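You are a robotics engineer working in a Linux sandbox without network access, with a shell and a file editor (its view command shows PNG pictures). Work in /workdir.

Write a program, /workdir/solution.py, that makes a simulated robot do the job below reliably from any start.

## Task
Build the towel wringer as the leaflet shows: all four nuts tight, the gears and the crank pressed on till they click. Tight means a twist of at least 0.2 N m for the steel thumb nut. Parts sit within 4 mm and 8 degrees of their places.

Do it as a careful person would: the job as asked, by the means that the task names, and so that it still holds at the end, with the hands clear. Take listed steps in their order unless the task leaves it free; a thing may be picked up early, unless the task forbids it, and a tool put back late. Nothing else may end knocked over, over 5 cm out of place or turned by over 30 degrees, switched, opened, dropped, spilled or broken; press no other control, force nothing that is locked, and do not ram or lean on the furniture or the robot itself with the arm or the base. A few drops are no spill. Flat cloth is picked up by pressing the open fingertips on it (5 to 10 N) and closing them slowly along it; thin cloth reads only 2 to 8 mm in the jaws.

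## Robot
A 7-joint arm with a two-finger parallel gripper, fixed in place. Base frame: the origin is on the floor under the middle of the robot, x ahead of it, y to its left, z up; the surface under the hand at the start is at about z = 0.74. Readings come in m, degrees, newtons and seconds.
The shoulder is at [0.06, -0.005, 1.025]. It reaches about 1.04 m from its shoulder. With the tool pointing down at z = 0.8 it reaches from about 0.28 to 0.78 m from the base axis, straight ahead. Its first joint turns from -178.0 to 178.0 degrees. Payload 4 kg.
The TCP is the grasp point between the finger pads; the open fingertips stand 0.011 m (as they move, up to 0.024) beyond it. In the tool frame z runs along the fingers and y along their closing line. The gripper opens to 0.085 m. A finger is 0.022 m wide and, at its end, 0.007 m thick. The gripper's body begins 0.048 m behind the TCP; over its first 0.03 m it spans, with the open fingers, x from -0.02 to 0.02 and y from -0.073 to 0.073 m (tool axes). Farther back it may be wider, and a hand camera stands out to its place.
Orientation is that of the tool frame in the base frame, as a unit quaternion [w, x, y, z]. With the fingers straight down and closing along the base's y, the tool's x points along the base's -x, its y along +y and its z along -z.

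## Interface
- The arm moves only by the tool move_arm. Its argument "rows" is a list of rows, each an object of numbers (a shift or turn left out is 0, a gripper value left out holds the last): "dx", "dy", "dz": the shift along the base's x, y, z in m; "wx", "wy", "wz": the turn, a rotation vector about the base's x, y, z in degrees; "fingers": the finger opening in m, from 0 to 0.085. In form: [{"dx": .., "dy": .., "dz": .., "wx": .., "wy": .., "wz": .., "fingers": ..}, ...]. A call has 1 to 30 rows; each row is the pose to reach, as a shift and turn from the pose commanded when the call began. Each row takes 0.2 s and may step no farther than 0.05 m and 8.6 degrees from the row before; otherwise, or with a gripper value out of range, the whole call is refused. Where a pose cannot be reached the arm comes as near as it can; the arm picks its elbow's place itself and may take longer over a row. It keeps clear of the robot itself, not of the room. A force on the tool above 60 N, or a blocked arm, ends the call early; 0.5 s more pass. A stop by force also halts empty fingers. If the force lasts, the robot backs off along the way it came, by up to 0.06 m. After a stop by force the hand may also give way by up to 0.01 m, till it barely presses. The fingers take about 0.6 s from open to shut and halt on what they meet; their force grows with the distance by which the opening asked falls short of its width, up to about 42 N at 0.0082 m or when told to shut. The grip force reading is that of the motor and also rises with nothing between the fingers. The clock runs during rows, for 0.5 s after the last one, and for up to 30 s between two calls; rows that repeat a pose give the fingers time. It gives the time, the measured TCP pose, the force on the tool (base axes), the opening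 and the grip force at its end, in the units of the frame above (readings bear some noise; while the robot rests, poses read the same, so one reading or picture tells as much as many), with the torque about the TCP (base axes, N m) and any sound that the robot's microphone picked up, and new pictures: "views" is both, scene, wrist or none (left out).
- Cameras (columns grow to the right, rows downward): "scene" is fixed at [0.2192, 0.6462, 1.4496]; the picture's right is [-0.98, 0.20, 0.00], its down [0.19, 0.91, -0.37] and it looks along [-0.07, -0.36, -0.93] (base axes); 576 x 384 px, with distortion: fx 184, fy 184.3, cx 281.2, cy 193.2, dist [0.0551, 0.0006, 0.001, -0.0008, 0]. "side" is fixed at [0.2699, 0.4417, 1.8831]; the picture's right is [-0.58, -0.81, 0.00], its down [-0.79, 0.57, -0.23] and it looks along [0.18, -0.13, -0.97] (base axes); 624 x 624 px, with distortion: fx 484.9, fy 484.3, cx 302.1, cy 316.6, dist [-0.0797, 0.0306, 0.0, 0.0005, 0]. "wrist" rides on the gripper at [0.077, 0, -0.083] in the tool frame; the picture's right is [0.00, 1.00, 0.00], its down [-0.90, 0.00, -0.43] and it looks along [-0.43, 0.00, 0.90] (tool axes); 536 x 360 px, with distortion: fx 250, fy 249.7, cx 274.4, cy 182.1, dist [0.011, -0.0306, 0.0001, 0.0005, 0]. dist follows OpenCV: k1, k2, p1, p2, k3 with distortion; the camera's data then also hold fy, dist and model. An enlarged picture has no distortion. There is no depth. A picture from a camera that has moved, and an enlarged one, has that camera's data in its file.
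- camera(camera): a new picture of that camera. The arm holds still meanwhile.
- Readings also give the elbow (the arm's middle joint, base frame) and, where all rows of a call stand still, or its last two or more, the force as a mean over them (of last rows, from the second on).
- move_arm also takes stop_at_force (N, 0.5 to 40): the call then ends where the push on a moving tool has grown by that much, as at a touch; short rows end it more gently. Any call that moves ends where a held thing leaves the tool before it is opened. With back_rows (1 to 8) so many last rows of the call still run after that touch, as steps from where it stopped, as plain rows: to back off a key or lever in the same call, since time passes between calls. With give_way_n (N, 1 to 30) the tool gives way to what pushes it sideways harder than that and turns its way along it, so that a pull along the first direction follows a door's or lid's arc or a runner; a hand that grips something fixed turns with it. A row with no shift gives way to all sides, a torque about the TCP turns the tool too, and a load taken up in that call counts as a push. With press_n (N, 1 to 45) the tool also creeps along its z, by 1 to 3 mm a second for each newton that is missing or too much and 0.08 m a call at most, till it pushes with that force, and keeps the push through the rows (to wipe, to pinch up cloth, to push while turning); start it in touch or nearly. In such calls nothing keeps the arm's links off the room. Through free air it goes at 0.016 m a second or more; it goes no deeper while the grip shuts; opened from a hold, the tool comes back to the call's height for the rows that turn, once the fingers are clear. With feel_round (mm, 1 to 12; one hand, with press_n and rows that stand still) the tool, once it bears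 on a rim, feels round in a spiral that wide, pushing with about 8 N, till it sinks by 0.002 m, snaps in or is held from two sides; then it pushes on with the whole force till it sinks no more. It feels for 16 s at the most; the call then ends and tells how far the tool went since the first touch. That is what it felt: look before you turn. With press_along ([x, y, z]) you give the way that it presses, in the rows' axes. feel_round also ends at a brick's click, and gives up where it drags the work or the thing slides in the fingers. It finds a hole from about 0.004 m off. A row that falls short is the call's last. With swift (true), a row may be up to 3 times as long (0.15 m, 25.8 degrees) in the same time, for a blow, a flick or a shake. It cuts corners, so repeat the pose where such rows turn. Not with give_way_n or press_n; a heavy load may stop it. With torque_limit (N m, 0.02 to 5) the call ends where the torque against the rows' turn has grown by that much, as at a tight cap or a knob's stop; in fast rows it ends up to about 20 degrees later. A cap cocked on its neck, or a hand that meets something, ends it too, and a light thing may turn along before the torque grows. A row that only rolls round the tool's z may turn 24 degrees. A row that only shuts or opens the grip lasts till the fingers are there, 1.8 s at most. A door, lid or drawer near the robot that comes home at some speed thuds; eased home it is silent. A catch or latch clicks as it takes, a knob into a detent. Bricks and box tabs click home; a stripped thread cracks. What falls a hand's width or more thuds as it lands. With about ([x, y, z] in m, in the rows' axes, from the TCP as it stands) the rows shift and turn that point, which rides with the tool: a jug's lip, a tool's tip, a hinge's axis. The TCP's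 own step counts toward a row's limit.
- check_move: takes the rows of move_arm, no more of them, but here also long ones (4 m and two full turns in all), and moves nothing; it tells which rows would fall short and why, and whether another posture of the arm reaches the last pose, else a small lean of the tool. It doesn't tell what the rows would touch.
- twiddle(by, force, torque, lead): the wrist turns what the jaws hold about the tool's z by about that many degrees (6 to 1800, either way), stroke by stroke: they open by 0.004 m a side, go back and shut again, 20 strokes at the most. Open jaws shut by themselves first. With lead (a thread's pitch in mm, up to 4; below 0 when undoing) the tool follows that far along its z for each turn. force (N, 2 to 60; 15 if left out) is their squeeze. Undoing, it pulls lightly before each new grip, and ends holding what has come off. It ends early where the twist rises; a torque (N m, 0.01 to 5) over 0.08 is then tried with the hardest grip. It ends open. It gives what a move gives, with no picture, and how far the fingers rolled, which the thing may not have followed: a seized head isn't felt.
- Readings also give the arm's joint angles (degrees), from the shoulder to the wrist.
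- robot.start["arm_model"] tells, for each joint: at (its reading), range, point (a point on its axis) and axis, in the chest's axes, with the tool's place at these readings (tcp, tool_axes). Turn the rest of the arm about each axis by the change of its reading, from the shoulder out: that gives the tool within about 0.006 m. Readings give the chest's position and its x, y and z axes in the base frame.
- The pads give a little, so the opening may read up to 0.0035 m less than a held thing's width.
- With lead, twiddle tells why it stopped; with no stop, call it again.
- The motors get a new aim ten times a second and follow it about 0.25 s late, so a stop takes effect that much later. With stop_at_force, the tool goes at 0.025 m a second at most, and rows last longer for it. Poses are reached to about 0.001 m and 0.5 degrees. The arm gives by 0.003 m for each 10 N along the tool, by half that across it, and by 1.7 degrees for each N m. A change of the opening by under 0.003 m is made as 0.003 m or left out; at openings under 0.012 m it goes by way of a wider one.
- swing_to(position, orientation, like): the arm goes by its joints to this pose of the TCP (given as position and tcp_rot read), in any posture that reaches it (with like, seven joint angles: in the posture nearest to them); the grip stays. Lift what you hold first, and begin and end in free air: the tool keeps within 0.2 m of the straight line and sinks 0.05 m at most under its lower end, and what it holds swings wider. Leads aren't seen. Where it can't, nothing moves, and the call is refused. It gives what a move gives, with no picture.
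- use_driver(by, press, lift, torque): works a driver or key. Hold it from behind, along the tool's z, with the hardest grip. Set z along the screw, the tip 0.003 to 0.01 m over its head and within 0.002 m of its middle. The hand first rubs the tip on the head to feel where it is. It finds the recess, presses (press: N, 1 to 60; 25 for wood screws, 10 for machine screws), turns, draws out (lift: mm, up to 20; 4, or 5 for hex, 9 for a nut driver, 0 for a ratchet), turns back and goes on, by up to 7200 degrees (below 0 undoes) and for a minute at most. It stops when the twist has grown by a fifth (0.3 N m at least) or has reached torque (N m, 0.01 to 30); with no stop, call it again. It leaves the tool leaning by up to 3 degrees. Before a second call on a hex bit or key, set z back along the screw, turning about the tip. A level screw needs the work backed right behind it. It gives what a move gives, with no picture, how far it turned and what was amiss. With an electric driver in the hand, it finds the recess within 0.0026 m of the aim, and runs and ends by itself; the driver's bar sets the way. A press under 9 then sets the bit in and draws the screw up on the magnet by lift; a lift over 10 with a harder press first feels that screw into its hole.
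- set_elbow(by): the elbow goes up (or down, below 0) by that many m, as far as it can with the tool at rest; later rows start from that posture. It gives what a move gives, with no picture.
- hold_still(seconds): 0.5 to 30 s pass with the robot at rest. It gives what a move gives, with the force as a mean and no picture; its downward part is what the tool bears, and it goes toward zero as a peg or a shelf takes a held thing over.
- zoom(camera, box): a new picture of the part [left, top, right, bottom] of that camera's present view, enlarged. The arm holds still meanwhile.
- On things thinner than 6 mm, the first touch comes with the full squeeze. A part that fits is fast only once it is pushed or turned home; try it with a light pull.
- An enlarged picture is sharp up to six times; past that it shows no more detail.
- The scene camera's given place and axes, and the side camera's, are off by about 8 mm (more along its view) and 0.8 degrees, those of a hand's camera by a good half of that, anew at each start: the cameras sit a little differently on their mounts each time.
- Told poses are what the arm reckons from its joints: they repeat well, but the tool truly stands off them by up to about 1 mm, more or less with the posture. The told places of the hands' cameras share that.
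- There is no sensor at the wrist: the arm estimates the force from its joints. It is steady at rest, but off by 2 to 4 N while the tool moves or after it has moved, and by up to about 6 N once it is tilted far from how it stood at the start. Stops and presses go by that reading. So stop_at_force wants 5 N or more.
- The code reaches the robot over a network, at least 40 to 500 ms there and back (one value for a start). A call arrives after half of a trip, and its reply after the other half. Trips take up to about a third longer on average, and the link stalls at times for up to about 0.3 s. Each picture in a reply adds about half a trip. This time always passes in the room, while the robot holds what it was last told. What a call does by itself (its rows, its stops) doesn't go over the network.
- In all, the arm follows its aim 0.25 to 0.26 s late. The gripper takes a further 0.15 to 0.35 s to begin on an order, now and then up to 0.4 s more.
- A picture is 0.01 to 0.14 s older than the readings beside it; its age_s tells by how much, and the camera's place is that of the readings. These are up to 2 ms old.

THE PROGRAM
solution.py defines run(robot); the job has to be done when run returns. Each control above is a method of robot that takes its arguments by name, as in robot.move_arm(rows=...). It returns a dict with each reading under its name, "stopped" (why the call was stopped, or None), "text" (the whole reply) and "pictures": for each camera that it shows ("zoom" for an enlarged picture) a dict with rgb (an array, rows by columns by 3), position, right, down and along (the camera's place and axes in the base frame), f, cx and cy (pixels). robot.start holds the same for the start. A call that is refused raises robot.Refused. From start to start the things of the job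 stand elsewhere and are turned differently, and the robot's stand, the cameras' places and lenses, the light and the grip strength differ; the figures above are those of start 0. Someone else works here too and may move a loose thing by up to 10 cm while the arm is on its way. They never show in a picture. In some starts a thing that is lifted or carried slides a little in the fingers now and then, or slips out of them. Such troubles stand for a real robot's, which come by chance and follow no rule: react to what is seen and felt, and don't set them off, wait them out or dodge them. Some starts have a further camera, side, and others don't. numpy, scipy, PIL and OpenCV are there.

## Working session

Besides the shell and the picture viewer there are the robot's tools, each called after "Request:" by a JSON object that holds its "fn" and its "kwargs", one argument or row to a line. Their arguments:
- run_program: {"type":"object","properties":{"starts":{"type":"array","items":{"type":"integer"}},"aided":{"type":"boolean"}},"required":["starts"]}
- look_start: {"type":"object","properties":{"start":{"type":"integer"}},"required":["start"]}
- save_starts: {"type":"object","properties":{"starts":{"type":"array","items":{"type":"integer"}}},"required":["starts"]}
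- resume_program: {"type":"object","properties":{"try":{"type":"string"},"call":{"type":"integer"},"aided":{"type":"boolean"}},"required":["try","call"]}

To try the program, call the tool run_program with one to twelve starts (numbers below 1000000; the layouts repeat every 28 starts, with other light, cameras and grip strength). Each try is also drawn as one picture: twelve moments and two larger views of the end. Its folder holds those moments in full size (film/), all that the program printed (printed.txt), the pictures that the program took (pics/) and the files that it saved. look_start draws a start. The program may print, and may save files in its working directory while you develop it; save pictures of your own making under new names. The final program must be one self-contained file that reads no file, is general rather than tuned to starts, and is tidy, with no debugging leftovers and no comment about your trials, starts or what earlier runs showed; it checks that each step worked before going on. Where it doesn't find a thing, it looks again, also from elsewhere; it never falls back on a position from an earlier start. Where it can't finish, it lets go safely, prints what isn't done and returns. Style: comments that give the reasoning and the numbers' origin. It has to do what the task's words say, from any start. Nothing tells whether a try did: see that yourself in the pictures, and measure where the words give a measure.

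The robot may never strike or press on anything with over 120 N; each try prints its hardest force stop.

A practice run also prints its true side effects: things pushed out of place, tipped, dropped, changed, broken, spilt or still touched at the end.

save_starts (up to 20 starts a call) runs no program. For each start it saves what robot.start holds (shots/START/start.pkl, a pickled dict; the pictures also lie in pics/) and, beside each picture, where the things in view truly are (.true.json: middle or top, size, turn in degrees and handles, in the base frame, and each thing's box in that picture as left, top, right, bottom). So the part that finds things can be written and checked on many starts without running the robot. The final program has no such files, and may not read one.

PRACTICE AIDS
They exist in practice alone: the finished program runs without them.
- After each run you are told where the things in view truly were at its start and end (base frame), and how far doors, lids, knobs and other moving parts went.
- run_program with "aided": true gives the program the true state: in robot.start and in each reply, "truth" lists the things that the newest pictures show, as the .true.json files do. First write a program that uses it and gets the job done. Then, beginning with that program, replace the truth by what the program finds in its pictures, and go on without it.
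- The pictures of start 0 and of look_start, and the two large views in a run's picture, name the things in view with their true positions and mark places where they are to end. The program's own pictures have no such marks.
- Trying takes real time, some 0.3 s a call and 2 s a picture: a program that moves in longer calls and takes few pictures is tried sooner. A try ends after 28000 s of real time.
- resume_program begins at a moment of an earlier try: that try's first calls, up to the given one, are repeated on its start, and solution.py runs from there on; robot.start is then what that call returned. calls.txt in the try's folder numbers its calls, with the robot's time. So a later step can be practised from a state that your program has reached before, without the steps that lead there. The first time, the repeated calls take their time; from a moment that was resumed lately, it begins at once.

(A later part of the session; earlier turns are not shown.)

```bash
cd /workdir; ls runs; head -3 runs/009*/log.txt | cut -c1-250 | head -20
```

```text
003_start0
004_start0
005_start0
006_start26
007_start26
008_start26
009_start10
009_start14
009_start15
009_start22
009_start3
009_start5
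009_start6
009_start7
==> runs/009_start10/log.txt <==
swing [ 67.933   -5.1758   0.     117.6646  -0.3329  32.513    0.534 ] t 8.5 [0.219  0.4001 1.0698] F [-1.5, -0.9, 1.4] T [-0.08, -0.26, -0.09] w 0.0851 0.0 None {'joint angles': [66.6, -5.0, -1.4, 117.5, -0.4, 32.7, 0.2]}
pic 0 survey
go err [-0.1 -1.1  0.1] [-0.03 -0.26  0.22] t 10.8 [0.3881 0.2767 1.0701] F [-1.2, -0.2, 2.1] T [0.03, -0.16, -0.03] w 0.0851 0.0 None {'joint angles': [51.3, -5.8, 10.5, 118.2, 2.3, 32.3, -1.6]}

==> runs/009_start14/log.txt <==
swing [ 63.5988  -5.1419   0.     117.6795  -0.3553  32.4675   0.5622] t 7.8 [0.2488 0.3864 1.07  ] F [0.2, -1.0, -0.6] T [0.12, 0.0, 0.03] w 0.0852 0.1 None {'joint angles': [58.1, -5.0, -5.0, 117.4, -1.7, 32.7, 2.0]}
pic 0 survey
go err [ 0.4 -0.3 -0.2] [ 0.3  -0.13 -0.29] t 9.9 [0.4086 0.252  1.0698] F [3.3, -0.9, -0.5] T [0.15, 0.19, 0.27] w 0.0852 0.0 None {'joint angles': [43.2, -5.5, 6.9, 118.2, 1.6, 32.0, -1.6]}

==> runs/009_start15/log.txt <==
swing [ 96.1226  -5.1695   0.     117.6644  -0.3207  32.5071   0.5256] t 7.7 [0.0115 0.427  1.0698] F [3.1, 1.5, -0.1] T [-0.03, 0.06, 0.35] w 0.0852 0.1 None {'joint angles': [95.8, -5.2, -0.4, 117.8, -0.1, 32.3, 0.1]}
pic 0 survey
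go err [ 0.8 -0.4  0. ] [-0.06  0.15  0.25] t 10.5 [0.2189 0.3995 1.07  ] F [1.6, 2.1, 0.0] T [-0.39, -0.06, 0.28] w 0.0852 0.1 None {'joint angles': [79.4, -5.5, 10.6, 117.9, 1.5, 32.7, -0.8]}

==> runs/009_start22/log.txt <==
swing [ 62.804   -5.1634   0.     117.6798  -0.3095  32.478    0.4943] t 8.0 [0.2547 0.3837 1.0703] F [2.0, -0.7, -0.8] T [0.0, 0.43, 0.02] w 0.0852 0.1 None {'joint angles': [57.9, -4.9, -4.6, 117.3, -1.1, 32.9, 1.3]}
pic 0 survey
go err [ 0.2 -0.6 -0.7] [0.23 0.18 0.01] t 9.9 [0.4121 0.2466 1.0693] F [0.7, -1.9, -0.2] T [0.15, 0.17, 0.13] w 0.0852 0.1 None {'joint angles': [43.0, -5.5, 7.8, 118.0, 0.9, 32.3, -0.6]}
```

```bash
cd /workdir && ls && cat src/a_geom.py && cat src/b_view.py
```

```text
ba.py
base0.py
body.py
dev.py
fitframe.py
fitparts.py
ls_truth.py
m.jpg
m.png
m1.jpg
m56_1.npy
m56_2.npy
mont.py
pics
pk.py
runs
shots
solution.py
src
start0
t.py
top0.jpg
top1.jpg
topv.py
import itertools

import cv2
import numpy as np
from scipy import ndimage
from scipy.spatial.transform import Rotation

# ---------------------------------------------------------------------------------------------
# Geometry. Lengths are in mm, angles in degrees, poses are 4 x 4 matrices.
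# ---------------------------------------------------------------------------------------------

X, Y, Z = np.eye(3)
inv = np.linalg.inv
norm = np.linalg.norm


def unit(v):
    return v / np.maximum(norm(v, axis=-1, keepdims=True), 1e-12)


def shift(x=0.0, y=0.0, z=0.0):
    pose = np.eye(4)
    pose[:3, 3] = x, y, z
    return pose


def turn(rotvec, about=(0, 0, 0)):
    pose = np.eye(4)
    pose[:3, :3] = cv2.Rodrigues(np.radians(np.asarray(rotvec, float)))[0]
    pose[:3, 3] = about - pose[:3, :3] @ about
    return pose


def rotvec_of(pose):
    return Rotation.from_matrix(pose[:3, :3]).as_rotvec(degrees=True)


def apply(pose, points):
    return np.asarray(points, float) @ pose[:3, :3].T + pose[:3, 3]


def from_axes(x, y, z, origin):
    u, _, vt = np.linalg.svd(np.column_stack([x, y, z]))
    pose = shift(*origin)
    pose[:3, :3] = u @ vt
    return pose


def heading(v):
    return np.degrees(np.arctan2(v[1], v[0]))


def wrap(angle, period=360):
    return (angle + period / 2) % period - period / 2


def angle_between(a, b):
    return np.degrees(np.arccos(np.clip(unit(a) @ unit(b), -1, 1)))


def across(v):
    """Two unit vectors at right angles to v (or to each row of v) and to each other."""
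    a = unit(np.cross(v, np.eye(3)[np.argmin(np.abs(v), axis=-1)]))
    return a, np.cross(unit(v), a)


class Box:
    """A cuboid between the given x, y and z limits."""

    def __init__(self, xs, ys, zs):
        self.low, self.high = np.sort(np.array([xs, ys, zs], float)).T
        self.planes = np.column_stack([np.r_[np.eye(3), -np.eye(3)], np.r_[self.high, -self.low]])
        self.corners = np.array(list(itertools.product(*zip(self.low, self.high))))

    def edges(self, step):
        for a, b in itertools.combinations(self.corners, 2):
            if np.count_nonzero(a != b) == 1:
                yield line(a, b, step)

    def limbs(self, eye, step):
        return []


class Rod:
    """A cylinder or cut cone from point a to point b."""

    def __init__(self, a, b, radius, end_radius=None):
        self.a, self.b = np.array(a, float), np.array(b, float)
        self.ra, self.rb = radius, radius if end_radius is None else end_radius
        self.axis = unit(self.b - self.a)
        self.slope = (self.ra - self.rb) / norm(self.b - self.a)
        # For hiding and touching it counts as the inscribed twelve-sided prism.
        out = ring((0, 0, 0), self.axis, 1, np.inf)[0]
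        sides = unit(out + self.slope * self.axis)
        reach = np.sum(sides * (self.a + out * self.ra * np.cos(np.pi / 12)), axis=1)
        self.planes = np.r_[np.column_stack([sides, reach]),
                            [np.r_[self.axis, self.axis @ self.b]],
                            [np.r_[-self.axis, -self.axis @ self.a]]]
        self.corners = np.r_[self.a + out * self.ra, self.b + out * self.rb]

    def edges(self, step):
        return [ring(self.a, self.axis, self.ra, step), ring(self.b, self.axis, self.rb, step)]

    def limbs(self, eye, step):
        """The two lines along which the sight from eye grazes the mantle."""
        along = (eye - self.a) @ self.axis
        side = eye - self.a - along * self.axis
        cos = (self.ra - self.slope * along) / max(norm(side), 1e-6)
        if abs(cos) > 0.95:
            return []
        outs = [cos * unit(side) + sign * np.sqrt(1 - cos ** 2) * np.cross(self.axis, unit(side))
                for sign in (1, -1)]
        return [line(self.a + out * self.ra, self.b + out * self.rb, step) for out in outs]


def line(a, b, step):
    """Points about step apart on a straight edge, and its direction at each."""
    count = max(1, round(norm(b - a) / step))
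    return a + np.outer((np.arange(count) + 0.5) / count, b - a), np.tile(unit(b - a), (count, 1))


def ring(centre, axis, radius, step):
    """Points about step apart on a circle (twelve at least), and its direction at each."""
    u, v = across(np.asarray(axis, float))
    angles = np.linspace(0, 2 * np.pi, max(12, round(2 * np.pi * radius / step)), endpoint=False)
    out = np.outer(np.cos(angles), u) + np.outer(np.sin(angles), v)
    return centre + radius * out, np.cross(axis, out)


class Shape:
    """A rigid thing: a union of convex solids, and the rims (centre, axis, radius) of its holes."""

    def __init__(self, solids, rims=(), step=2.0):
        self.solids, self.step = solids, step
        self.corners = np.vstack([s.corners for s in solids])
        self.centre = (self.corners.min(0) + self.corners.max(0)) / 2
        self.radius = norm(self.corners - self.centre, axis=1).max()
        self.planes = np.vstack([s.planes for s in solids])
        self.first_plane = np.cumsum([0] + [len(s.planes) for s in solids[:-1]])
        points, tangents = map(np.vstack, zip(*[e for s in solids for e in s.edges(step)]))
        # Where half of a small circle round an edge is solid, it is only a seam in a flat face;
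        # where all of it is, the edge is buried.
        u, v = across(tangents)
        solid = sum(self.distance(points + 0.2 * (np.cos(a) * u + np.sin(a) * v)) < 0
                    for a in (np.arange(8) + 0.5) * np.pi / 4)
        real = (solid != 4) & (solid != 8)
        pieces = [(points[real], tangents[real])] + [ring(*rim, step / 2) for rim in rims]
        self.points, self.tangents = map(np.vstack, zip(*pieces))

    def distance(self, points):
        """A lower bound on each point's distance from the shape; below 0 inside."""
        heights = points @ self.planes[:, :3].T - self.planes[:, 3]
        return np.maximum.reduceat(heights, self.first_plane, axis=1).min(axis=1)

    def hides(self, eye, points, grow=-0.1):
        """Which of the sight lines from eye to the points pass through the (grown) shape."""
        room = self.planes[:, 3] + grow - self.planes[:, :3] @ eye
        rate = (points - eye) @ self.planes[:, :3].T
        cut = room / np.where(np.abs(rate) < 1e-9, 1e-9, rate)
        enter = np.maximum.reduceat(np.where(rate <= -1e-9, cut, 0), self.first_plane, axis=1)
        leave = np.minimum.reduceat(np.where(rate > -1e-9, cut, 1), self.first_plane, axis=1)
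        return (np.maximum(enter, 0) < np.minimum(leave, 1)).any(axis=1)

    def outline(self, eye):
        """The edge points and their directions that show from eye, all in the shape's axes."""
        limbs = [limb for s in self.solids for limb in s.limbs(eye, self.step)]
        points, tangents = map(np.vstack, zip((self.points, self.tangents), *limbs))
        shown = ~self.hides(eye, points)
        return points[shown], tangents[shown]


# ---------------------------------------------------------------------------------------------
# Pictures, and fitting shapes to their edges.
# ---------------------------------------------------------------------------------------------

class View:
    """A picture and its camera. mount corrects the told place of the camera, in its own axes."""

    def __init__(self, picture, mount):
        self.rgb = np.asarray(picture["rgb"], np.uint8)
        self.size = np.array(self.rgb.shape[1::-1])
        self.told = from_axes(picture["right"], picture["down"], picture["along"],
                              1000 * np.asarray(picture["position"]))
        self.pose = self.told @ mount
        self.focal = np.array([picture["f"], picture.get("fy", picture["f"])])
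        # The told centre counts from the corner of the first pixel, arrays from its middle.
        self.middle = np.array([picture["cx"], picture["cy"]]) - 0.5
        self.lens = np.array(picture.get("dist", np.zeros(5)), float)
        self.blockers = []      # (shape, pose, margin) of whatever may hide things
        self._tones = None

    @property
    def eye(self):
        return self.pose[:3, 3]

    @property
    def tones(self):
        """Brightness and two colour differences; the root evens out edges in light and shade."""
        if self._tones is None:
            mix = np.float32([[1 / 3, 1 / 3, 1 / 3], [0.8, -0.8, 0], [0.4, 0.4, -0.8]])
            rgb = cv2.GaussianBlur(self.rgb.astype(np.float32), (0, 0), 0.8)
            self._tones = 22 * np.sqrt(rgb + 10) @ mix.T
        return self._tones

    def project(self, points):
        local = (np.asarray(points, float) - self.eye) @ self.pose[:3, :3]
        xy = local[..., :2] / np.maximum(local[..., 2:], 1e-3)
        k1, k2, p1, p2, k3 = self.lens
        r2 = np.minimum(np.sum(xy ** 2, axis=-1, keepdims=True), 2.2)   # no folding far outside
        skew = np.clip(xy @ np.array([[p2], [p1]]), -0.1, 0.1)
        bent = xy * (1 + r2 * (k1 + r2 * (k2 + r2 * k3)) + 2 * skew) + r2 * np.array([p2, p1])
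        return self.middle + self.focal * bent

    def rays(self, pixels):
        xy = (np.reshape(pixels, (-1, 1, 2)) - self.middle) / self.focal
        xy = cv2.undistortPoints(xy, np.eye(3), self.lens)[:, 0]
        return np.column_stack([xy, np.ones(len(xy))]) @ self.pose[:3, :3].T

    def on_level(self, pixels, height):
        rays = self.rays(pixels)
        return self.eye + rays * ((height - self.eye[2]) / np.minimum(rays[:, 2:], -1e-3))

    def covers(self, pixels, margin=0):
        return np.all((pixels >= margin) & (pixels <= self.size - 1 - margin), axis=-1)

    def sees(self, points, margin=4, but=None):
        """Which points are in the picture and not behind a blocker (other than the pose but)."""
        seen = self.covers(self.project(points), margin)
        for shape, pose, grow in self.blockers:
            if pose is not but and seen.any():
                back = inv(pose)
                seen[seen] = ~shape.hides(apply(back, self.eye), apply(back, points[seen]), grow)
        return seen

    def trace(self, shape, pose, but=None):
        """The shape's edge points that show here: own coordinates, pixels, normals in pixels."""
        points, tangents = shape.outline(apply(inv(pose), self.eye))
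        world = apply(pose, points)
        ahead = apply(pose, points + 0.1 * tangents)
        end_on = np.abs(np.sum(unit(ahead - world) * unit(world - self.eye), axis=1)) > 0.97
        seen = self.sees(world, but=but) & ~end_on
        pixels = self.project(world[seen])
        return points[seen], pixels, unit(self.project(ahead[seen]) - pixels)[:, ::-1] * (1, -1)

    def contrast(self, pixels, normals, reach):
        """The edge strength at each whole pixel from -reach to reach along the normals."""
        steps = np.arange(-reach - 1, reach + 2)[None, :, None]
        profile = 0
        for side in (-2, 0, 2):
            at = (pixels + side * normals[:, ::-1] * (1, -1))[:, None] + steps * normals[:, None]
            profile = profile + cv2.remap(self.tones, at.astype(np.float32), None,
                                          cv2.INTER_LINEAR, borderMode=cv2.BORDER_REPLICATE)
        return norm(profile[:, 2:] - profile[:, :-2], axis=2) / 6

    def find_edges(self, pixels, normals, reach):
        """The offsets of the three best edges along each normal, and how clear each is (0-1)."""
        strength = self.contrast(pixels, normals, reach + 1)
        left, mid, right = strength[:, :-2], strength[:, 1:-1], strength[:, 2:]
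        peaks = np.where((mid >= left) & (mid > right), np.maximum(mid - self.grain, 0), 0)
        offsets = np.arange(-reach, reach + 1) + np.clip(
            0.5 * (right - left) / np.maximum(2 * mid - left - right, 1e-6), -0.5, 0.5)
        best = np.argsort(-peaks, axis=1)[:, :3]
        peaks = np.take_along_axis(peaks, best, 1)
        clear = peaks / (peaks + 2.0) * np.sqrt(peaks / np.maximum(peaks[:, :1], 1e-6))
        return np.take_along_axis(offsets, best, 1), clear

    @property
    def grain(self):
        """The edge strength that the camera's noise alone gives."""
        rows = self.tones[::12]
        return 0.75 * np.median(norm(rows[:, 2:] - rows[:, :-2], axis=2))
```

```bash
cd /workdir && cat base0.py body.py dev.py pk.py && cat fitframe.py fitparts.py; ls runs runs/009_start3
```

```text
import numpy as np, pickle
from scipy.spatial.transform import Rotation as Rot
np.set_printoptions(precision=4,suppress=True,linewidth=200)
def quatR(q): return Rot.from_quat([q[1],q[2],q[3],q[0]]).as_matrix()
def Rz(a): return Rot.from_euler('z',a,degrees=True).as_matrix()
def Ry(a): return Rot.from_euler('y',a,degrees=True).as_matrix()
def Rx(a): return Rot.from_euler('x',a,degrees=True).as_matrix()
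def rv(R): return Rot.from_matrix(R).as_rotvec(degrees=True)
DOWN=np.diag([1.,-1,-1])   # camera on the far side
CAM_P=np.array([0.077,0,-0.083]); CAM_A=np.array([-0.4294,0,0.9031])
LOG=open('log.txt','w')
def log(*a): print(*a,file=LOG,flush=True)
class Arm:
    def __init__(s,robot):
        s.r=robot; s.last=robot.start; s.m=robot.start.get('arm_model'); s.pics=[]
    p=property(lambda s:np.array(s.last['position']))
    R=property(lambda s:quatR(s.last['tcp_rot']))
    def fk(s,q):
        m=s.m;R=np.eye(3);t=np.array(s.last['chest position']);P=[];A=[]
        for p,a,q0,qi in zip(m['point'],m['axis'],m['at'],q):
            p=np.array(p);a=np.array(a);P.append(R@p+t);A.append(R@a)
            J=Rot.from_rotvec(a*np.radians(qi-q0)).as_matrix();t=t+R@(p-J@p);R=R@J
        p=R@m['tcp']+t;A=np.array(A)
        return p,R@np.array(m['tool_axes']).T,np.hstack([np.cross(A,p-np.array(P)),A]).T
    def ik(s,p,R):
        w=p-.31*R[:,2];best=None
        for q7 in (0,120,-120):
            q=np.array([np.degrees(np.arctan2(w[1],w[0]-.06)),30,0,80,0,70,q7],float)
            rg=np.array(s.m['range'])
            for i in range(60):
                a,B,J=s.fk(q);e=np.r_[p-a,np.radians(rv(R@B.T))];J[:,2]=0
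                d=J.T@np.linalg.solve(J@J.T+1e-4*np.eye(6),e);d=np.degrees(d);q=np.clip(q+d*min(1,20/(abs(d).max()+1e-9)),rg[:,0],rg[:,1])
                if abs(e).max()<1e-4:return q
        return None
    def show(s,tag=''):
        r=s.last;log(tag,'t',r['time_s'],s.p,'F',r['wrist_force'],'T',r['torque'],'w',r['width'],r['grasp_force'],r['stopped'],{k:v for k,v in r.items() if k not in ('stopped','text','time_s','position','tcp_rot','wrist_force','torque','width','grasp_force','elbow','chest position','chest axes','truth','pictures',"joints allow a turn about the tool's z of",'arm_model')})
    def swing(s,p,R):
        q=s.ik(np.array(p),R);x=Rot.from_matrix(R).as_quat()
        s.last=s.r.swing_to(position=list(map(float,p)),orientation=[float(x[i]) for i in (3,0,1,2)],**({} if q is None else dict(like=list(map(float,q)))));s.show('swing %s'%q)
    def go(s,p,R=None,fingers=None,step=0.045,hold=1,**kw):
        p=np.array(p,float); R=s.R if R is None else R
        d=p-s.p; w=rv(R@s.R.T)
        n=max(1,int(np.ceil(max(np.linalg.norm(d)/step,np.linalg.norm(w)/8.3))))
        done=0
        while done<n:
            m=min(30-hold,n-done)
            rows=[dict(zip(('dx','dy','dz','wx','wy','wz'),map(float,np.r_[d,w]*k/n))) for k in list(range(1,m+1))+[m]*hold]
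            if fingers is not None:
                for r in rows:r['fingers']=fingers
            s.last=s.r.move_arm(rows=rows,**kw)
            done+=m
            if s.last['stopped']:break
        s.show('go err %s %s'%(np.round((s.p-p)*1e3,1),np.round(rv(s.R@R.T),2)))
        return s.last
    def grip(s,w,n=1):
        s.last=s.r.move_arm(rows=[{'fingers':w}]*n);s.show('grip %s'%w)
    def aim(s,target,yaw,pitch,dist):
        R=Rz(yaw)@Ry(pitch)@DOWN   # pitch>0: camera more level
        c=np.array(target)-dist*(R@CAM_A)
        return s.go(c-R@CAM_P,R)
    def keep(s,r,k,tag):
        c=dict(r['pictures'][k]);c.update(p=s.p,R=s.R,width=s.last['width'],tag=tag,truth=r.get('truth'),q=s.last['joint angles']);s.pics.append(c);log('pic',len(s.pics)-1,tag)
        pickle.dump(c,open('c%03d.pkl'%(len(s.pics)-1),'wb'));return c
    def cam(s,tag='',k='wrist'): return s.keep(s.r.camera(camera=k),k,tag)
    def zoomat(s,P,rad,tag=''):
        q=s.R.T@(np.array(P)-s.p)-CAM_P
        z=q@CAM_A;u=274.4+250*q[1]/z;v=182.1+250*(q@np.array([-.9031,0,-.4294]))/z
        h=min(180,max(30,250*rad/z));w=h*536/360
        u=np.clip(u,w,536-w);v=np.clip(v,h,360-h)
        return s.keep(s.r.zoom(camera='wrist',box=[float(x) for x in(u-w,v-h,u+w,v+h)]),'zoom',tag)
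def run(robot):
    a=Arm(robot)
    f=[t for t in robot.start['truth'] if 'frame' in t['name']][0]['centre'];b=np.degrees(np.arctan2(f[1],f[0]-.06))
    for k,o in enumerate((40,12,-16,-44,-72)):
        R=Rz(b+o)@Ry(-35)@DOWN;p=Rz(b+o)@[.43,0,1.07]+[.06,0,0]
        if k==0:a.swing(p,R)
        else:a.go(p,R)
        a.cam('survey')
        if k in(2,3):
            for t in robot.start['truth']:
                P=t['centre']
                if t['size'][0]<.03 and abs(np.degrees(np.arctan2(P[1],P[0]-.06))-b-o)<14:a.zoomat(P,.02,t['name'])
from pk import *
import glob
from scipy.optimize import least_squares
for f in ('src/a_geom.py','src/b_view.py'): exec(open(f).read())
np.set_printoptions(precision=2,suppress=True,linewidth=200)
def se3(x): 
    T=turn(x[3:]);T[:3,3]=x[:3];return T
def tool(c):
    T=shift(*c['p']*1000);T[:3,:3]=c['R'];return T
def hand(w): return Shape([Box((-11,11),(s*w/2,s*(w/2+10)),(-30,24-13*(w/85)**2.3)) for s in(1,-1)]+[Box((-20,20),(s*w/2,s*(w/2+32)),(-80,-8-13*(w/85)**2.3)) for s in(1,-1)],step=50)
def draw(v,items,sc=1):
    im=cv2.resize(gam(v.rgb),None,fx=sc,fy=sc,interpolation=cv2.INTER_CUBIC)
    for sh,T in items:
        for p in v.trace(sh,T)[1]:
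            x,y=np.round((p+.5)*sc-.5).astype(int);im[y,x]=(255,0,255)
            if sc>1: im[y,x+1]=(255,0,255)
    return im
def raw(solids,rims,eye,counts=None,step=2):
    P=[e for s in solids for e in s.edges(step)]+[ring(*r,step/2) for r in rims]
    return P
def match(v,sh,T,reach):
    P,px,n=v.trace(sh,T)
    if len(P)==0:return None
    o,w=v.find_edges(px,n,reach);k=np.argmax(w*np.exp(-.5*(o/(.6*reach))**2),1);i=np.arange(len(k))
    return P,px+n*o[i,k][:,None],n,w[i,k]
def dshape(build,d,eye,P):
    """derivative of the sample points by each dimension (sample counts frozen)"""
    import builtins
    def pts(d,rec):
        it=iter(list(rec));new=not rec
        def rnd(x):
            if new: rec.append(builtins.round(x));return rec[-1]
            return next(it)
        globals()['round']=rnd
        try:
            so,ri,st=build(d)
            return np.vstack([e[0] for s in so for e in list(s.edges(st))+s.limbs(eye,st)]+[ring(*r,st/2)[0] for r in ri])
        finally: del globals()['round']
    rec=[];A=pts(d,rec)
    from scipy.spatial import cKDTree
    idx=cKDTree(A).query(P)[1]
    return np.stack([(pts({**d,k:d[k]+1e-7},rec)-A)[idx]/1e-7 for k in d],-1)
def dimfit(build,d,C,T0,mount,sched,freemount=False,sig=(5,5,.01,.01,.01,5),fixed=(),pv=.25):
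    V=[View(c,np.eye(4)) for c in C];K=list(d);keys=[tuple(np.round(c['p'],2)) for c in C];U=sorted(set(keys));G=[U.index(k) for k in keys]
    for v,c in zip(V,C):v.blockers=[(hand(c['width']*1000),tool(c),4)]
    x=np.zeros(15+6*len(U));x[:6]=mount[:6];x[-3:]=mount[6:];x0=x.copy();F0=[v.focal.copy() for v in V];C0=[v.middle.copy() for v in V]
    S=np.r_[[10 if freemount else 1e-3]*6,sig,np.tile([pv,pv,pv,pv/5,pv/5,pv/5],len(U)),[3 if freemount>1 else 1e-3]*3]
    def setp(x):
        for i,v in zip(G,V):v.pose=v.told@se3(x[:6])@se3(x[12+6*i:18+6*i])
        for v,f,c in zip(V,F0,C0):v.focal=f*(1+x[-3]/100);v.middle=c+x[-2:]*f/250
        return shift(*x[6:9])@turn(x[9:12],T0[:3,3])@T0
    for reach in sched:
        T=setp(x);sh=Shape(*build(d));M=[match(v,sh,T,int(np.ceil(reach*(.4 if v.focal[0]<700 else 1)))) for v in V]
        D=[dshape(build,d,apply(inv(T),v.eye),m[0]) if m else None for v,m in zip(V,M)]
        def res(y):
            T=setp(y[:len(x)]);e=y[len(x):]
            return np.concatenate([np.sum((v.project(apply(T,m[0]+J@e))-m[1])*m[2],1)*np.sqrt(m[3]) for v,m,J in zip(V,M,D) if m]),np.r_[(y[:len(x)]-x0)/S*2,e*[100 if k in fixed else .5 for k in K]]
        y=np.r_[x,np.zeros(len(K))];r,p=res(y);f=np.r_[r,p];J=np.stack([(np.concatenate(res(y+1e-3*e))-f)/1e-3 for e in np.eye(len(y))],1)
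        for it in range(5):
            r,p=res(y);f=np.r_[r,p]
            w=np.r_[1/(1+(r/(reach/5))**2),np.ones(len(p))];y=y-np.linalg.solve(J.T@(J*w[:,None]),J.T@(w*f))
        x=y[:len(x)];d={k:d[k]+e for k,e in zip(K,y[len(x):])}
    T=setp(x);sh=Shape(*build(d));print(round(np.median(abs(r)),2),x[12:-3].reshape(-1,6).std(0) if freemount else '',np.r_[x[:6],x[-3:]] if freemount else '',T[:3,3],x[9:12],' '.join(f'{k}={v:.1f}' for k,v in d.items()))
    return np.r_[x[:6],x[-3:]],[draw(v,[(sh,T)]) for v in V]
def G(d): return type('D',(),d)
import sys,glob,pickle,numpy as np,cv2
def load(run,i): return pickle.load(open(glob.glob(f'/workdir/runs/{int(run):03d}_*/c{i:03d}.pkl')[0],'rb'))
def sheet(ims,cols,out='m.jpg',sc=1,labels=None):
    h=max(i.shape[0] for i in ims);w=max(i.shape[1] for i in ims);L=[]
    for k,i in enumerate(ims):
        m=np.zeros((h,w,3),'u1');m[:i.shape[0],:i.shape[1]]=i
        if sc!=1:m=cv2.resize(m,None,fx=sc,fy=sc,interpolation=cv2.INTER_AREA if sc<1 else cv2.INTER_CUBIC)
        if labels is not None:cv2.putText(m,str(labels[k]),(3,14),0,.5,(255,255,0),1)
        L.append(m)
    L+=[L[0]*0]*(-len(L)%cols)
    cv2.imwrite(out,np.vstack([np.hstack(L[i:i+cols]) for i in range(0,len(L),cols)])[...,::-1],[1,93])
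def gam(i,g=.7): return (255*(i/255)**g).astype('u1')
if __name__=='__main__':
    ids=list(map(int,sys.argv[3:]));sheet([gam(load(sys.argv[1],i)['rgb']) for i in ids],int(sys.argv[2]),labels=ids)
from dev import *
def build(d):
    g=G(d)
    S=[Box((-g.bx,g.bx2),(-g.by,g.by2),(0,g.bz))]
    for s in(1,-1):
        xs=(s*(g.ux-g.ut),s*(g.ux+g.ut))
        S+=[Box(xs,(-g.po,g.po),(1,g.fl)),Box((s*g.rx,s*(g.rx+g.rt)),(-g.ry-g.rt,g.ry+g.rt),(1,g.rz))]
        for t in(1,-1):
            a1=g.a1 if t>0 else g.a2
            S+=[Box(xs,(t*g.pi,t*g.po),(g.fl,g.pz)),Box(xs,(t*g.po,t*g.ay),(g.a0,a1)),
                Rod((s*g.ux,t*g.sy,g.pz),(s*g.ux,t*g.sy,g.sz),g.sr),Rod((s*g.ux,t*g.sy,g.sz),(s*g.ux,t*g.sy,g.tz-1.5),g.tr),Rod((s*g.ux,t*g.sy,g.tz-1.5),(s*g.ux,t*g.sy,g.tz),g.tr,g.tr2),
                Rod((s*g.ux,t*g.gy,a1),(s*g.ux,t*g.gy,g.gz-2),g.gr),Rod((s*g.ux,t*g.gy,g.gz-2),(s*g.ux,t*g.gy,g.gz),g.gr,g.gr2),Box((s*g.r0,s*g.rx),(t*g.ry,t*(g.ry+g.rt)),(1,g.rz))]
    return S,[],2
d=dict(bx=125,bx2=125,by=70,by2=70,bz=10,ux=100,ut=8,po=35.5,pi=13,fl=64,pz=152,ay=85,a0=84,a1=94,a2=94,sy=28,sz=180,sr=6,tz=202,tr=3,tr2=2,gy=66,gz=108,gr=3,gr2=2,rx=82,rt=3,ry=29.5,rz=14,r0=25)

fx=('bx','bx2','tz','rt','ux')
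m6,I=dimfit(build,d,[load(6,i) for i in range(0,24,3)],shift(503,93,740)@turn(-92*Z),np.zeros(9),[30,25,20,15,10,7],True,fixed=list(d),pv=.05)
for fm in (1,2):
  m5,_=dimfit(build,d,[load(5,i) for i in range(1,22,2)],shift(518.5,271,740)@turn(-86*Z),[-3.8,.6,-5,-.16,.27,.19,0,0,0],[10,7,5,5],fm,sig=(5,5,1,.01,.01,5),fixed=fx)
  m6,I=dimfit(build,d,[load(6,i) for i in range(25)],shift(502.3,91.6,740)@turn(-92.26*Z),m6,[14,10,7,5,4,4],fm,sig=(5,5,1,.01,.01,5),fixed=fx)
  np.save('m56_%d.npy'%fm,[m5,m6])
sheet([I[i] for i in(10,11,24)],3)
from dev import *
m5,m6=np.load('m56_1.npy');O=[]
L=lambda r,a,b:[load(r,i) for i in range(a,b)]
sy=lambda a:(-a,a)
PM=(1,-1)
def lathe(prof): return [Rod(Z*a[0],Z*b[0],a[1],b[1]) for a,b in zip(prof,prof[1:]) if abs(a[0]-b[0])>.01]
def block(d):
    g=G(d);return [Box(sy(g.x),sy(g.y),(0,g.fl))]+[Box(sy(g.x),(t*g.i,t*g.y),(g.fl,g.h)) for t in PM]+[Box((s*g.fi,s*g.x),(t*g.y,t*g.fy),(0,g.h)) for s in PM for t in PM],[],1
S=[20,14,10,6,4,3]
O+=dimfit(block,dict(x=11.5,y=12,fl=12,i=7,h=26,fi=9,fy=17),L(5,22,25),shift(567,-268,740)@turn(157*Z),m5,S,sig=(5,5,1,.01,.01,5))[1][1:2]
def saddle(d):
    g=G(d);return [Box(sy(g.x),sy(g.y),(g.z0,g.h))]+[Box((s*g.fi,s*g.x),(t*g.y,t*g.fy),(g.z0,g.h)) for s in PM for t in PM]+[Box(sy(g.lx),(t*8,t*g.ly),(0,g.z0)) for t in PM]+lathe([(g.h,g.r),(g.c,g.r),(g.t,g.r2)]),[],1
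O+=dimfit(saddle,dict(x=11.5,y=12,z0=4,h=14,fi=9,fy=17,r=4.8,c=21,t=24,r2=3.3,lx=8,ly=12),L(5,25,28),shift(469,-231,740)@turn(-8*Z),m5,S,sig=(5,5,1,.01,.01,5),fixed=['t'])[1][1:3]
def gear(d):
    g=G(d);return [Rod(Z*0,Z*g.h,g.r)],[(Z*g.h,Z,g.i)],1
O+=dimfit(gear,dict(h=10,r=22,i=5.3),L(5,28,31),shift(378,114,740),m5,[30]+S,fixed=[])[1][1:2]
def nut(d):
    g=G(d);return lathe([(0,g.r2),(2,g.r),(g.c,g.r),(g.h,g.r2)]),[(Z*g.h,Z,g.i)],1
O+=dimfit(nut,dict(h=14,c=12,r=12.5,r2=11.3,i=3.2),L(5,31,34),shift(459.7,-54.6,740.4),m5,S[2:])[1][:3:2]
def spring(d):
    g=G(d);return [Rod(Z*g.b,Z*g.h,g.r)],[(Z*g.h,Z,g.i)],1
O+=dimfit(spring,dict(b=1,h=25,r=8.5,i=5.7),L(5,34,37),shift(440,-183,740),m5,S)[1][1:2]
def lower(d):
    g=G(d);return lathe([(g.e0,g.r1),(-g.L,g.r1),(-g.L,g.R-2),(2-g.L,g.R),(g.L-2,g.R),(g.L,g.R-2),(g.L,g.r1),(g.e1,g.r1),(g.e1,g.r2),(g.e2,g.r2),(g.e2,g.r3),(g.e3,g.r3)]),[],1.5
ax=turn(-109*Z)@turn(90*Y)
O+=dimfit(lower,dict(e0=-112,L=88,R=22,r1=6,e1=112,r2=5,e2=128,r3=4,e3=146),L(6,25,33),shift(350,385,768)@ax@shift(z=-17),m6,S,sig=(5,5,1,.3,.3,5))[1][4:5]
def upper(d):
    g=G(d);h=[(g.L-2,g.R),(g.L,g.R-2),(g.L,g.rf),(g.f,g.rf),(g.f,g.rb),(g.b,g.rb),(g.b,g.r1),(g.e1,g.r1)];return lathe([(-a,b) for a,b in h[::-1]]+h+[(g.e1,g.r2),(g.e2,g.r2)]),[],1.5
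O+=dimfit(upper,dict(L=88,R=22,rf=15,f=91,rb=12,b=109,r1=6,e1=113,r2=5,e2=125),L(6,33,41),shift(429,367,768)@turn(-Z)@ax@shift(z=-6),m6,S,sig=(5,5,1,.3,.3,5))[1][4:5]
def board(d):
    g=G(d);return [Box(sy(g.x),sy(g.y),(0,g.h))],[((s*g.hx,g.hy,g.h),Z,g.r) for s in PM],1.5
O+=dimfit(board,dict(x=113,y=22,h=8,hx=100,hy=0,r=4),L(6,41,47),shift(537,370,758)@turn(-90*Z),m6,S,sig=(5,5,1,.01,.01,5))[1][4:5]
def bridge(d):
    g=G(d);return [Box(sy(g.i),sy(g.w),(0,g.h))]+[Box((s*g.i,s*g.x),sy(g.y),(0,g.h)) for s in PM],[((s*g.hx,t*g.hy,g.h),Z,g.r) for s in PM for t in PM],1.5
O+=dimfit(bridge,dict(x=114,y=40,h=8,hx=100,hy=28,r=4,i=86,w=16),L(6,47,55),shift(645,-269,758)@turn(-94*Z),m6,S,sig=(5,5,1,.01,.01,5))[1][2:3]
def pan(d):
    g=G(d);return [Box(sy(g.x-4),sy(g.y-4),(0,g.b))]+[Box(sy(g.x-4),(s*g.y,s*(g.y-g.t)),(0,g.h)) for s in PM]+[Box((s*g.x,s*(g.x-g.t)),sy(g.y-4),(0,g.h)) for s in PM],[],1.5
O+=dimfit(pan,dict(x=80,y=27.5,h=22,t=1.5,b=1.5),L(6,55,63),shift(352,93,740)@turn(-87*Z),m6,S[1:],fixed=['b'])[1][2:3]
def crank(d):
    g=G(d);o=X*g.L;return [Rod(Z*0,Z*g.H,g.R),Box((8,g.L),sy(g.w),(g.a0,g.a1)),Rod(o+Z*g.a0,o+Z*g.a1,g.w),Rod(o+Z*g.a1,o+Z*g.h1,g.q0,g.q1),Rod(o+Z*g.h1,o+Z*g.h2,g.q1,g.q2),Rod(o+Z*g.h2,o+Z*g.h3,g.q2,g.q3)],[(Z*0,Z,g.r),(Z*g.H,Z,g.r)],1.5
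v=View(load(5,37),se3(m5[:6]));a,b=v.on_level([[931-536,1291-1071],[765-536,1229-1071]],750);print(a,b)
T=from_axes(unit(b-a),Z,np.cross(unit(b-a),Z),a)
if (v.project(apply(T,Z*30))-v.project(a))[1]>0:T=T@turn(180*X)
O+=dimfit(crank,dict(L=60,H=16,R=10,w=7,a0=1,a1=7,h1=15,h2=45,h3=57,q0=7,q1=9,q2=9,q3=6.5,r=4.2),L(5,37,40),T,m5,[25]+S,sig=(5,5,1,2,2,5))[1]
sheet(O,4,'m1.jpg',.8)
runs:
003_start0
004_start0
005_start0
006_start26
007_start26
008_start26
009_start10
009_start14
009_start15
009_start22
009_start3
009_start5
009_start6
009_start7

runs/009_start3:
c000.pkl
c001.pkl
c002.pkl
c003.pkl
c004.pkl
c005.pkl
c006.pkl
c007.pkl
c008.pkl
c009.pkl
c010.pkl
c011.pkl
c012.pkl
c013.pkl
calls.txt
film
film.png
log.txt
pics
printed.txt
solution.py
```

View /workdir/start0/pics/000_side.png

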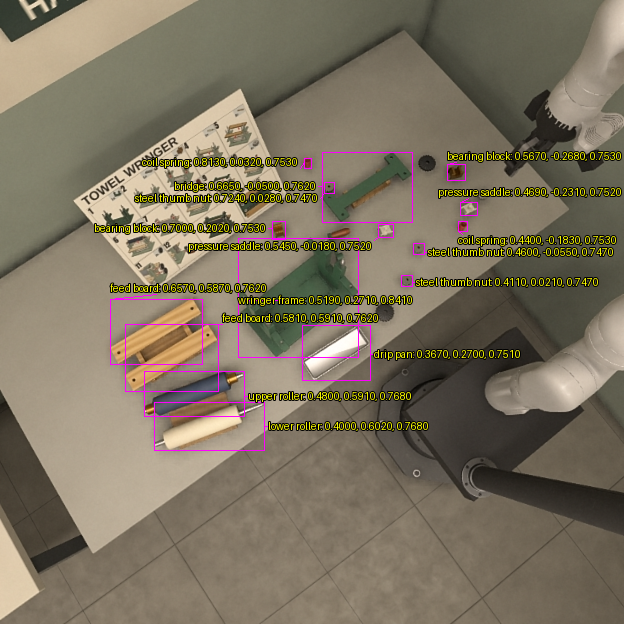

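```bash
cd /workdir && cat > pk.py <<'E'
import sys,glob,pickle,os,numpy as np,cv2
def rundir(run,start=None): return sorted(glob.glob(f'/workdir/runs/{int(run):03d}_start'+('*' if start is None else str(start))))[0]
def load(run,i,start=None): return pickle.load(open(rundir(run,start)+f'/c{i:03d}.pkl','rb'))
def sheet(ims,cols,out='m.jpg',sc=1,labels=None):
    if os.path.exists(out):os.remove(out)
    h=max(i.shape[0] for i in ims);w=max(i.shape[1] for i in ims);L=[]
    for k,i in enumerate(ims):
        m=np.zeros((h,w,3),'u1');m[:i.shape[0],:i.shape[1]]=i
        if sc!=1:m=cv2.resize(m,None,fx=sc,fy=sc,interpolation=cv2.INTER_AREA if sc<1 else cv2.INTER_CUBIC)
        if labels is not None:cv2.putText(m,str(labels[k]),(3,14),0,.5,(255,255,0),1)
        L.append(m)
    L+=[L[0]*0]*(-len(L)%cols)
    cv2.imwrite(out,np.vstack([np.hstack(L[i:i+cols]) for i in range(0,len(L),cols)])[...,::-1],[1,93])
def gam(i,g=.7): return (255*(i/255)**g).astype('u1')
E
python -c "
from pk import *
I=[]
for s in (3,14):
    C=[pickle.load(open(f,'rb')) for f in sorted(glob.glob(rundir(9,s)+'/c*.pkl'))]
    I+=[c['rgb'] for c in C if c['tag']=='survey']+[[c['rgb'] for c in C if c['tag']!='survey'][0]]
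sheet(I,3)"
```

```text
(no output)
```

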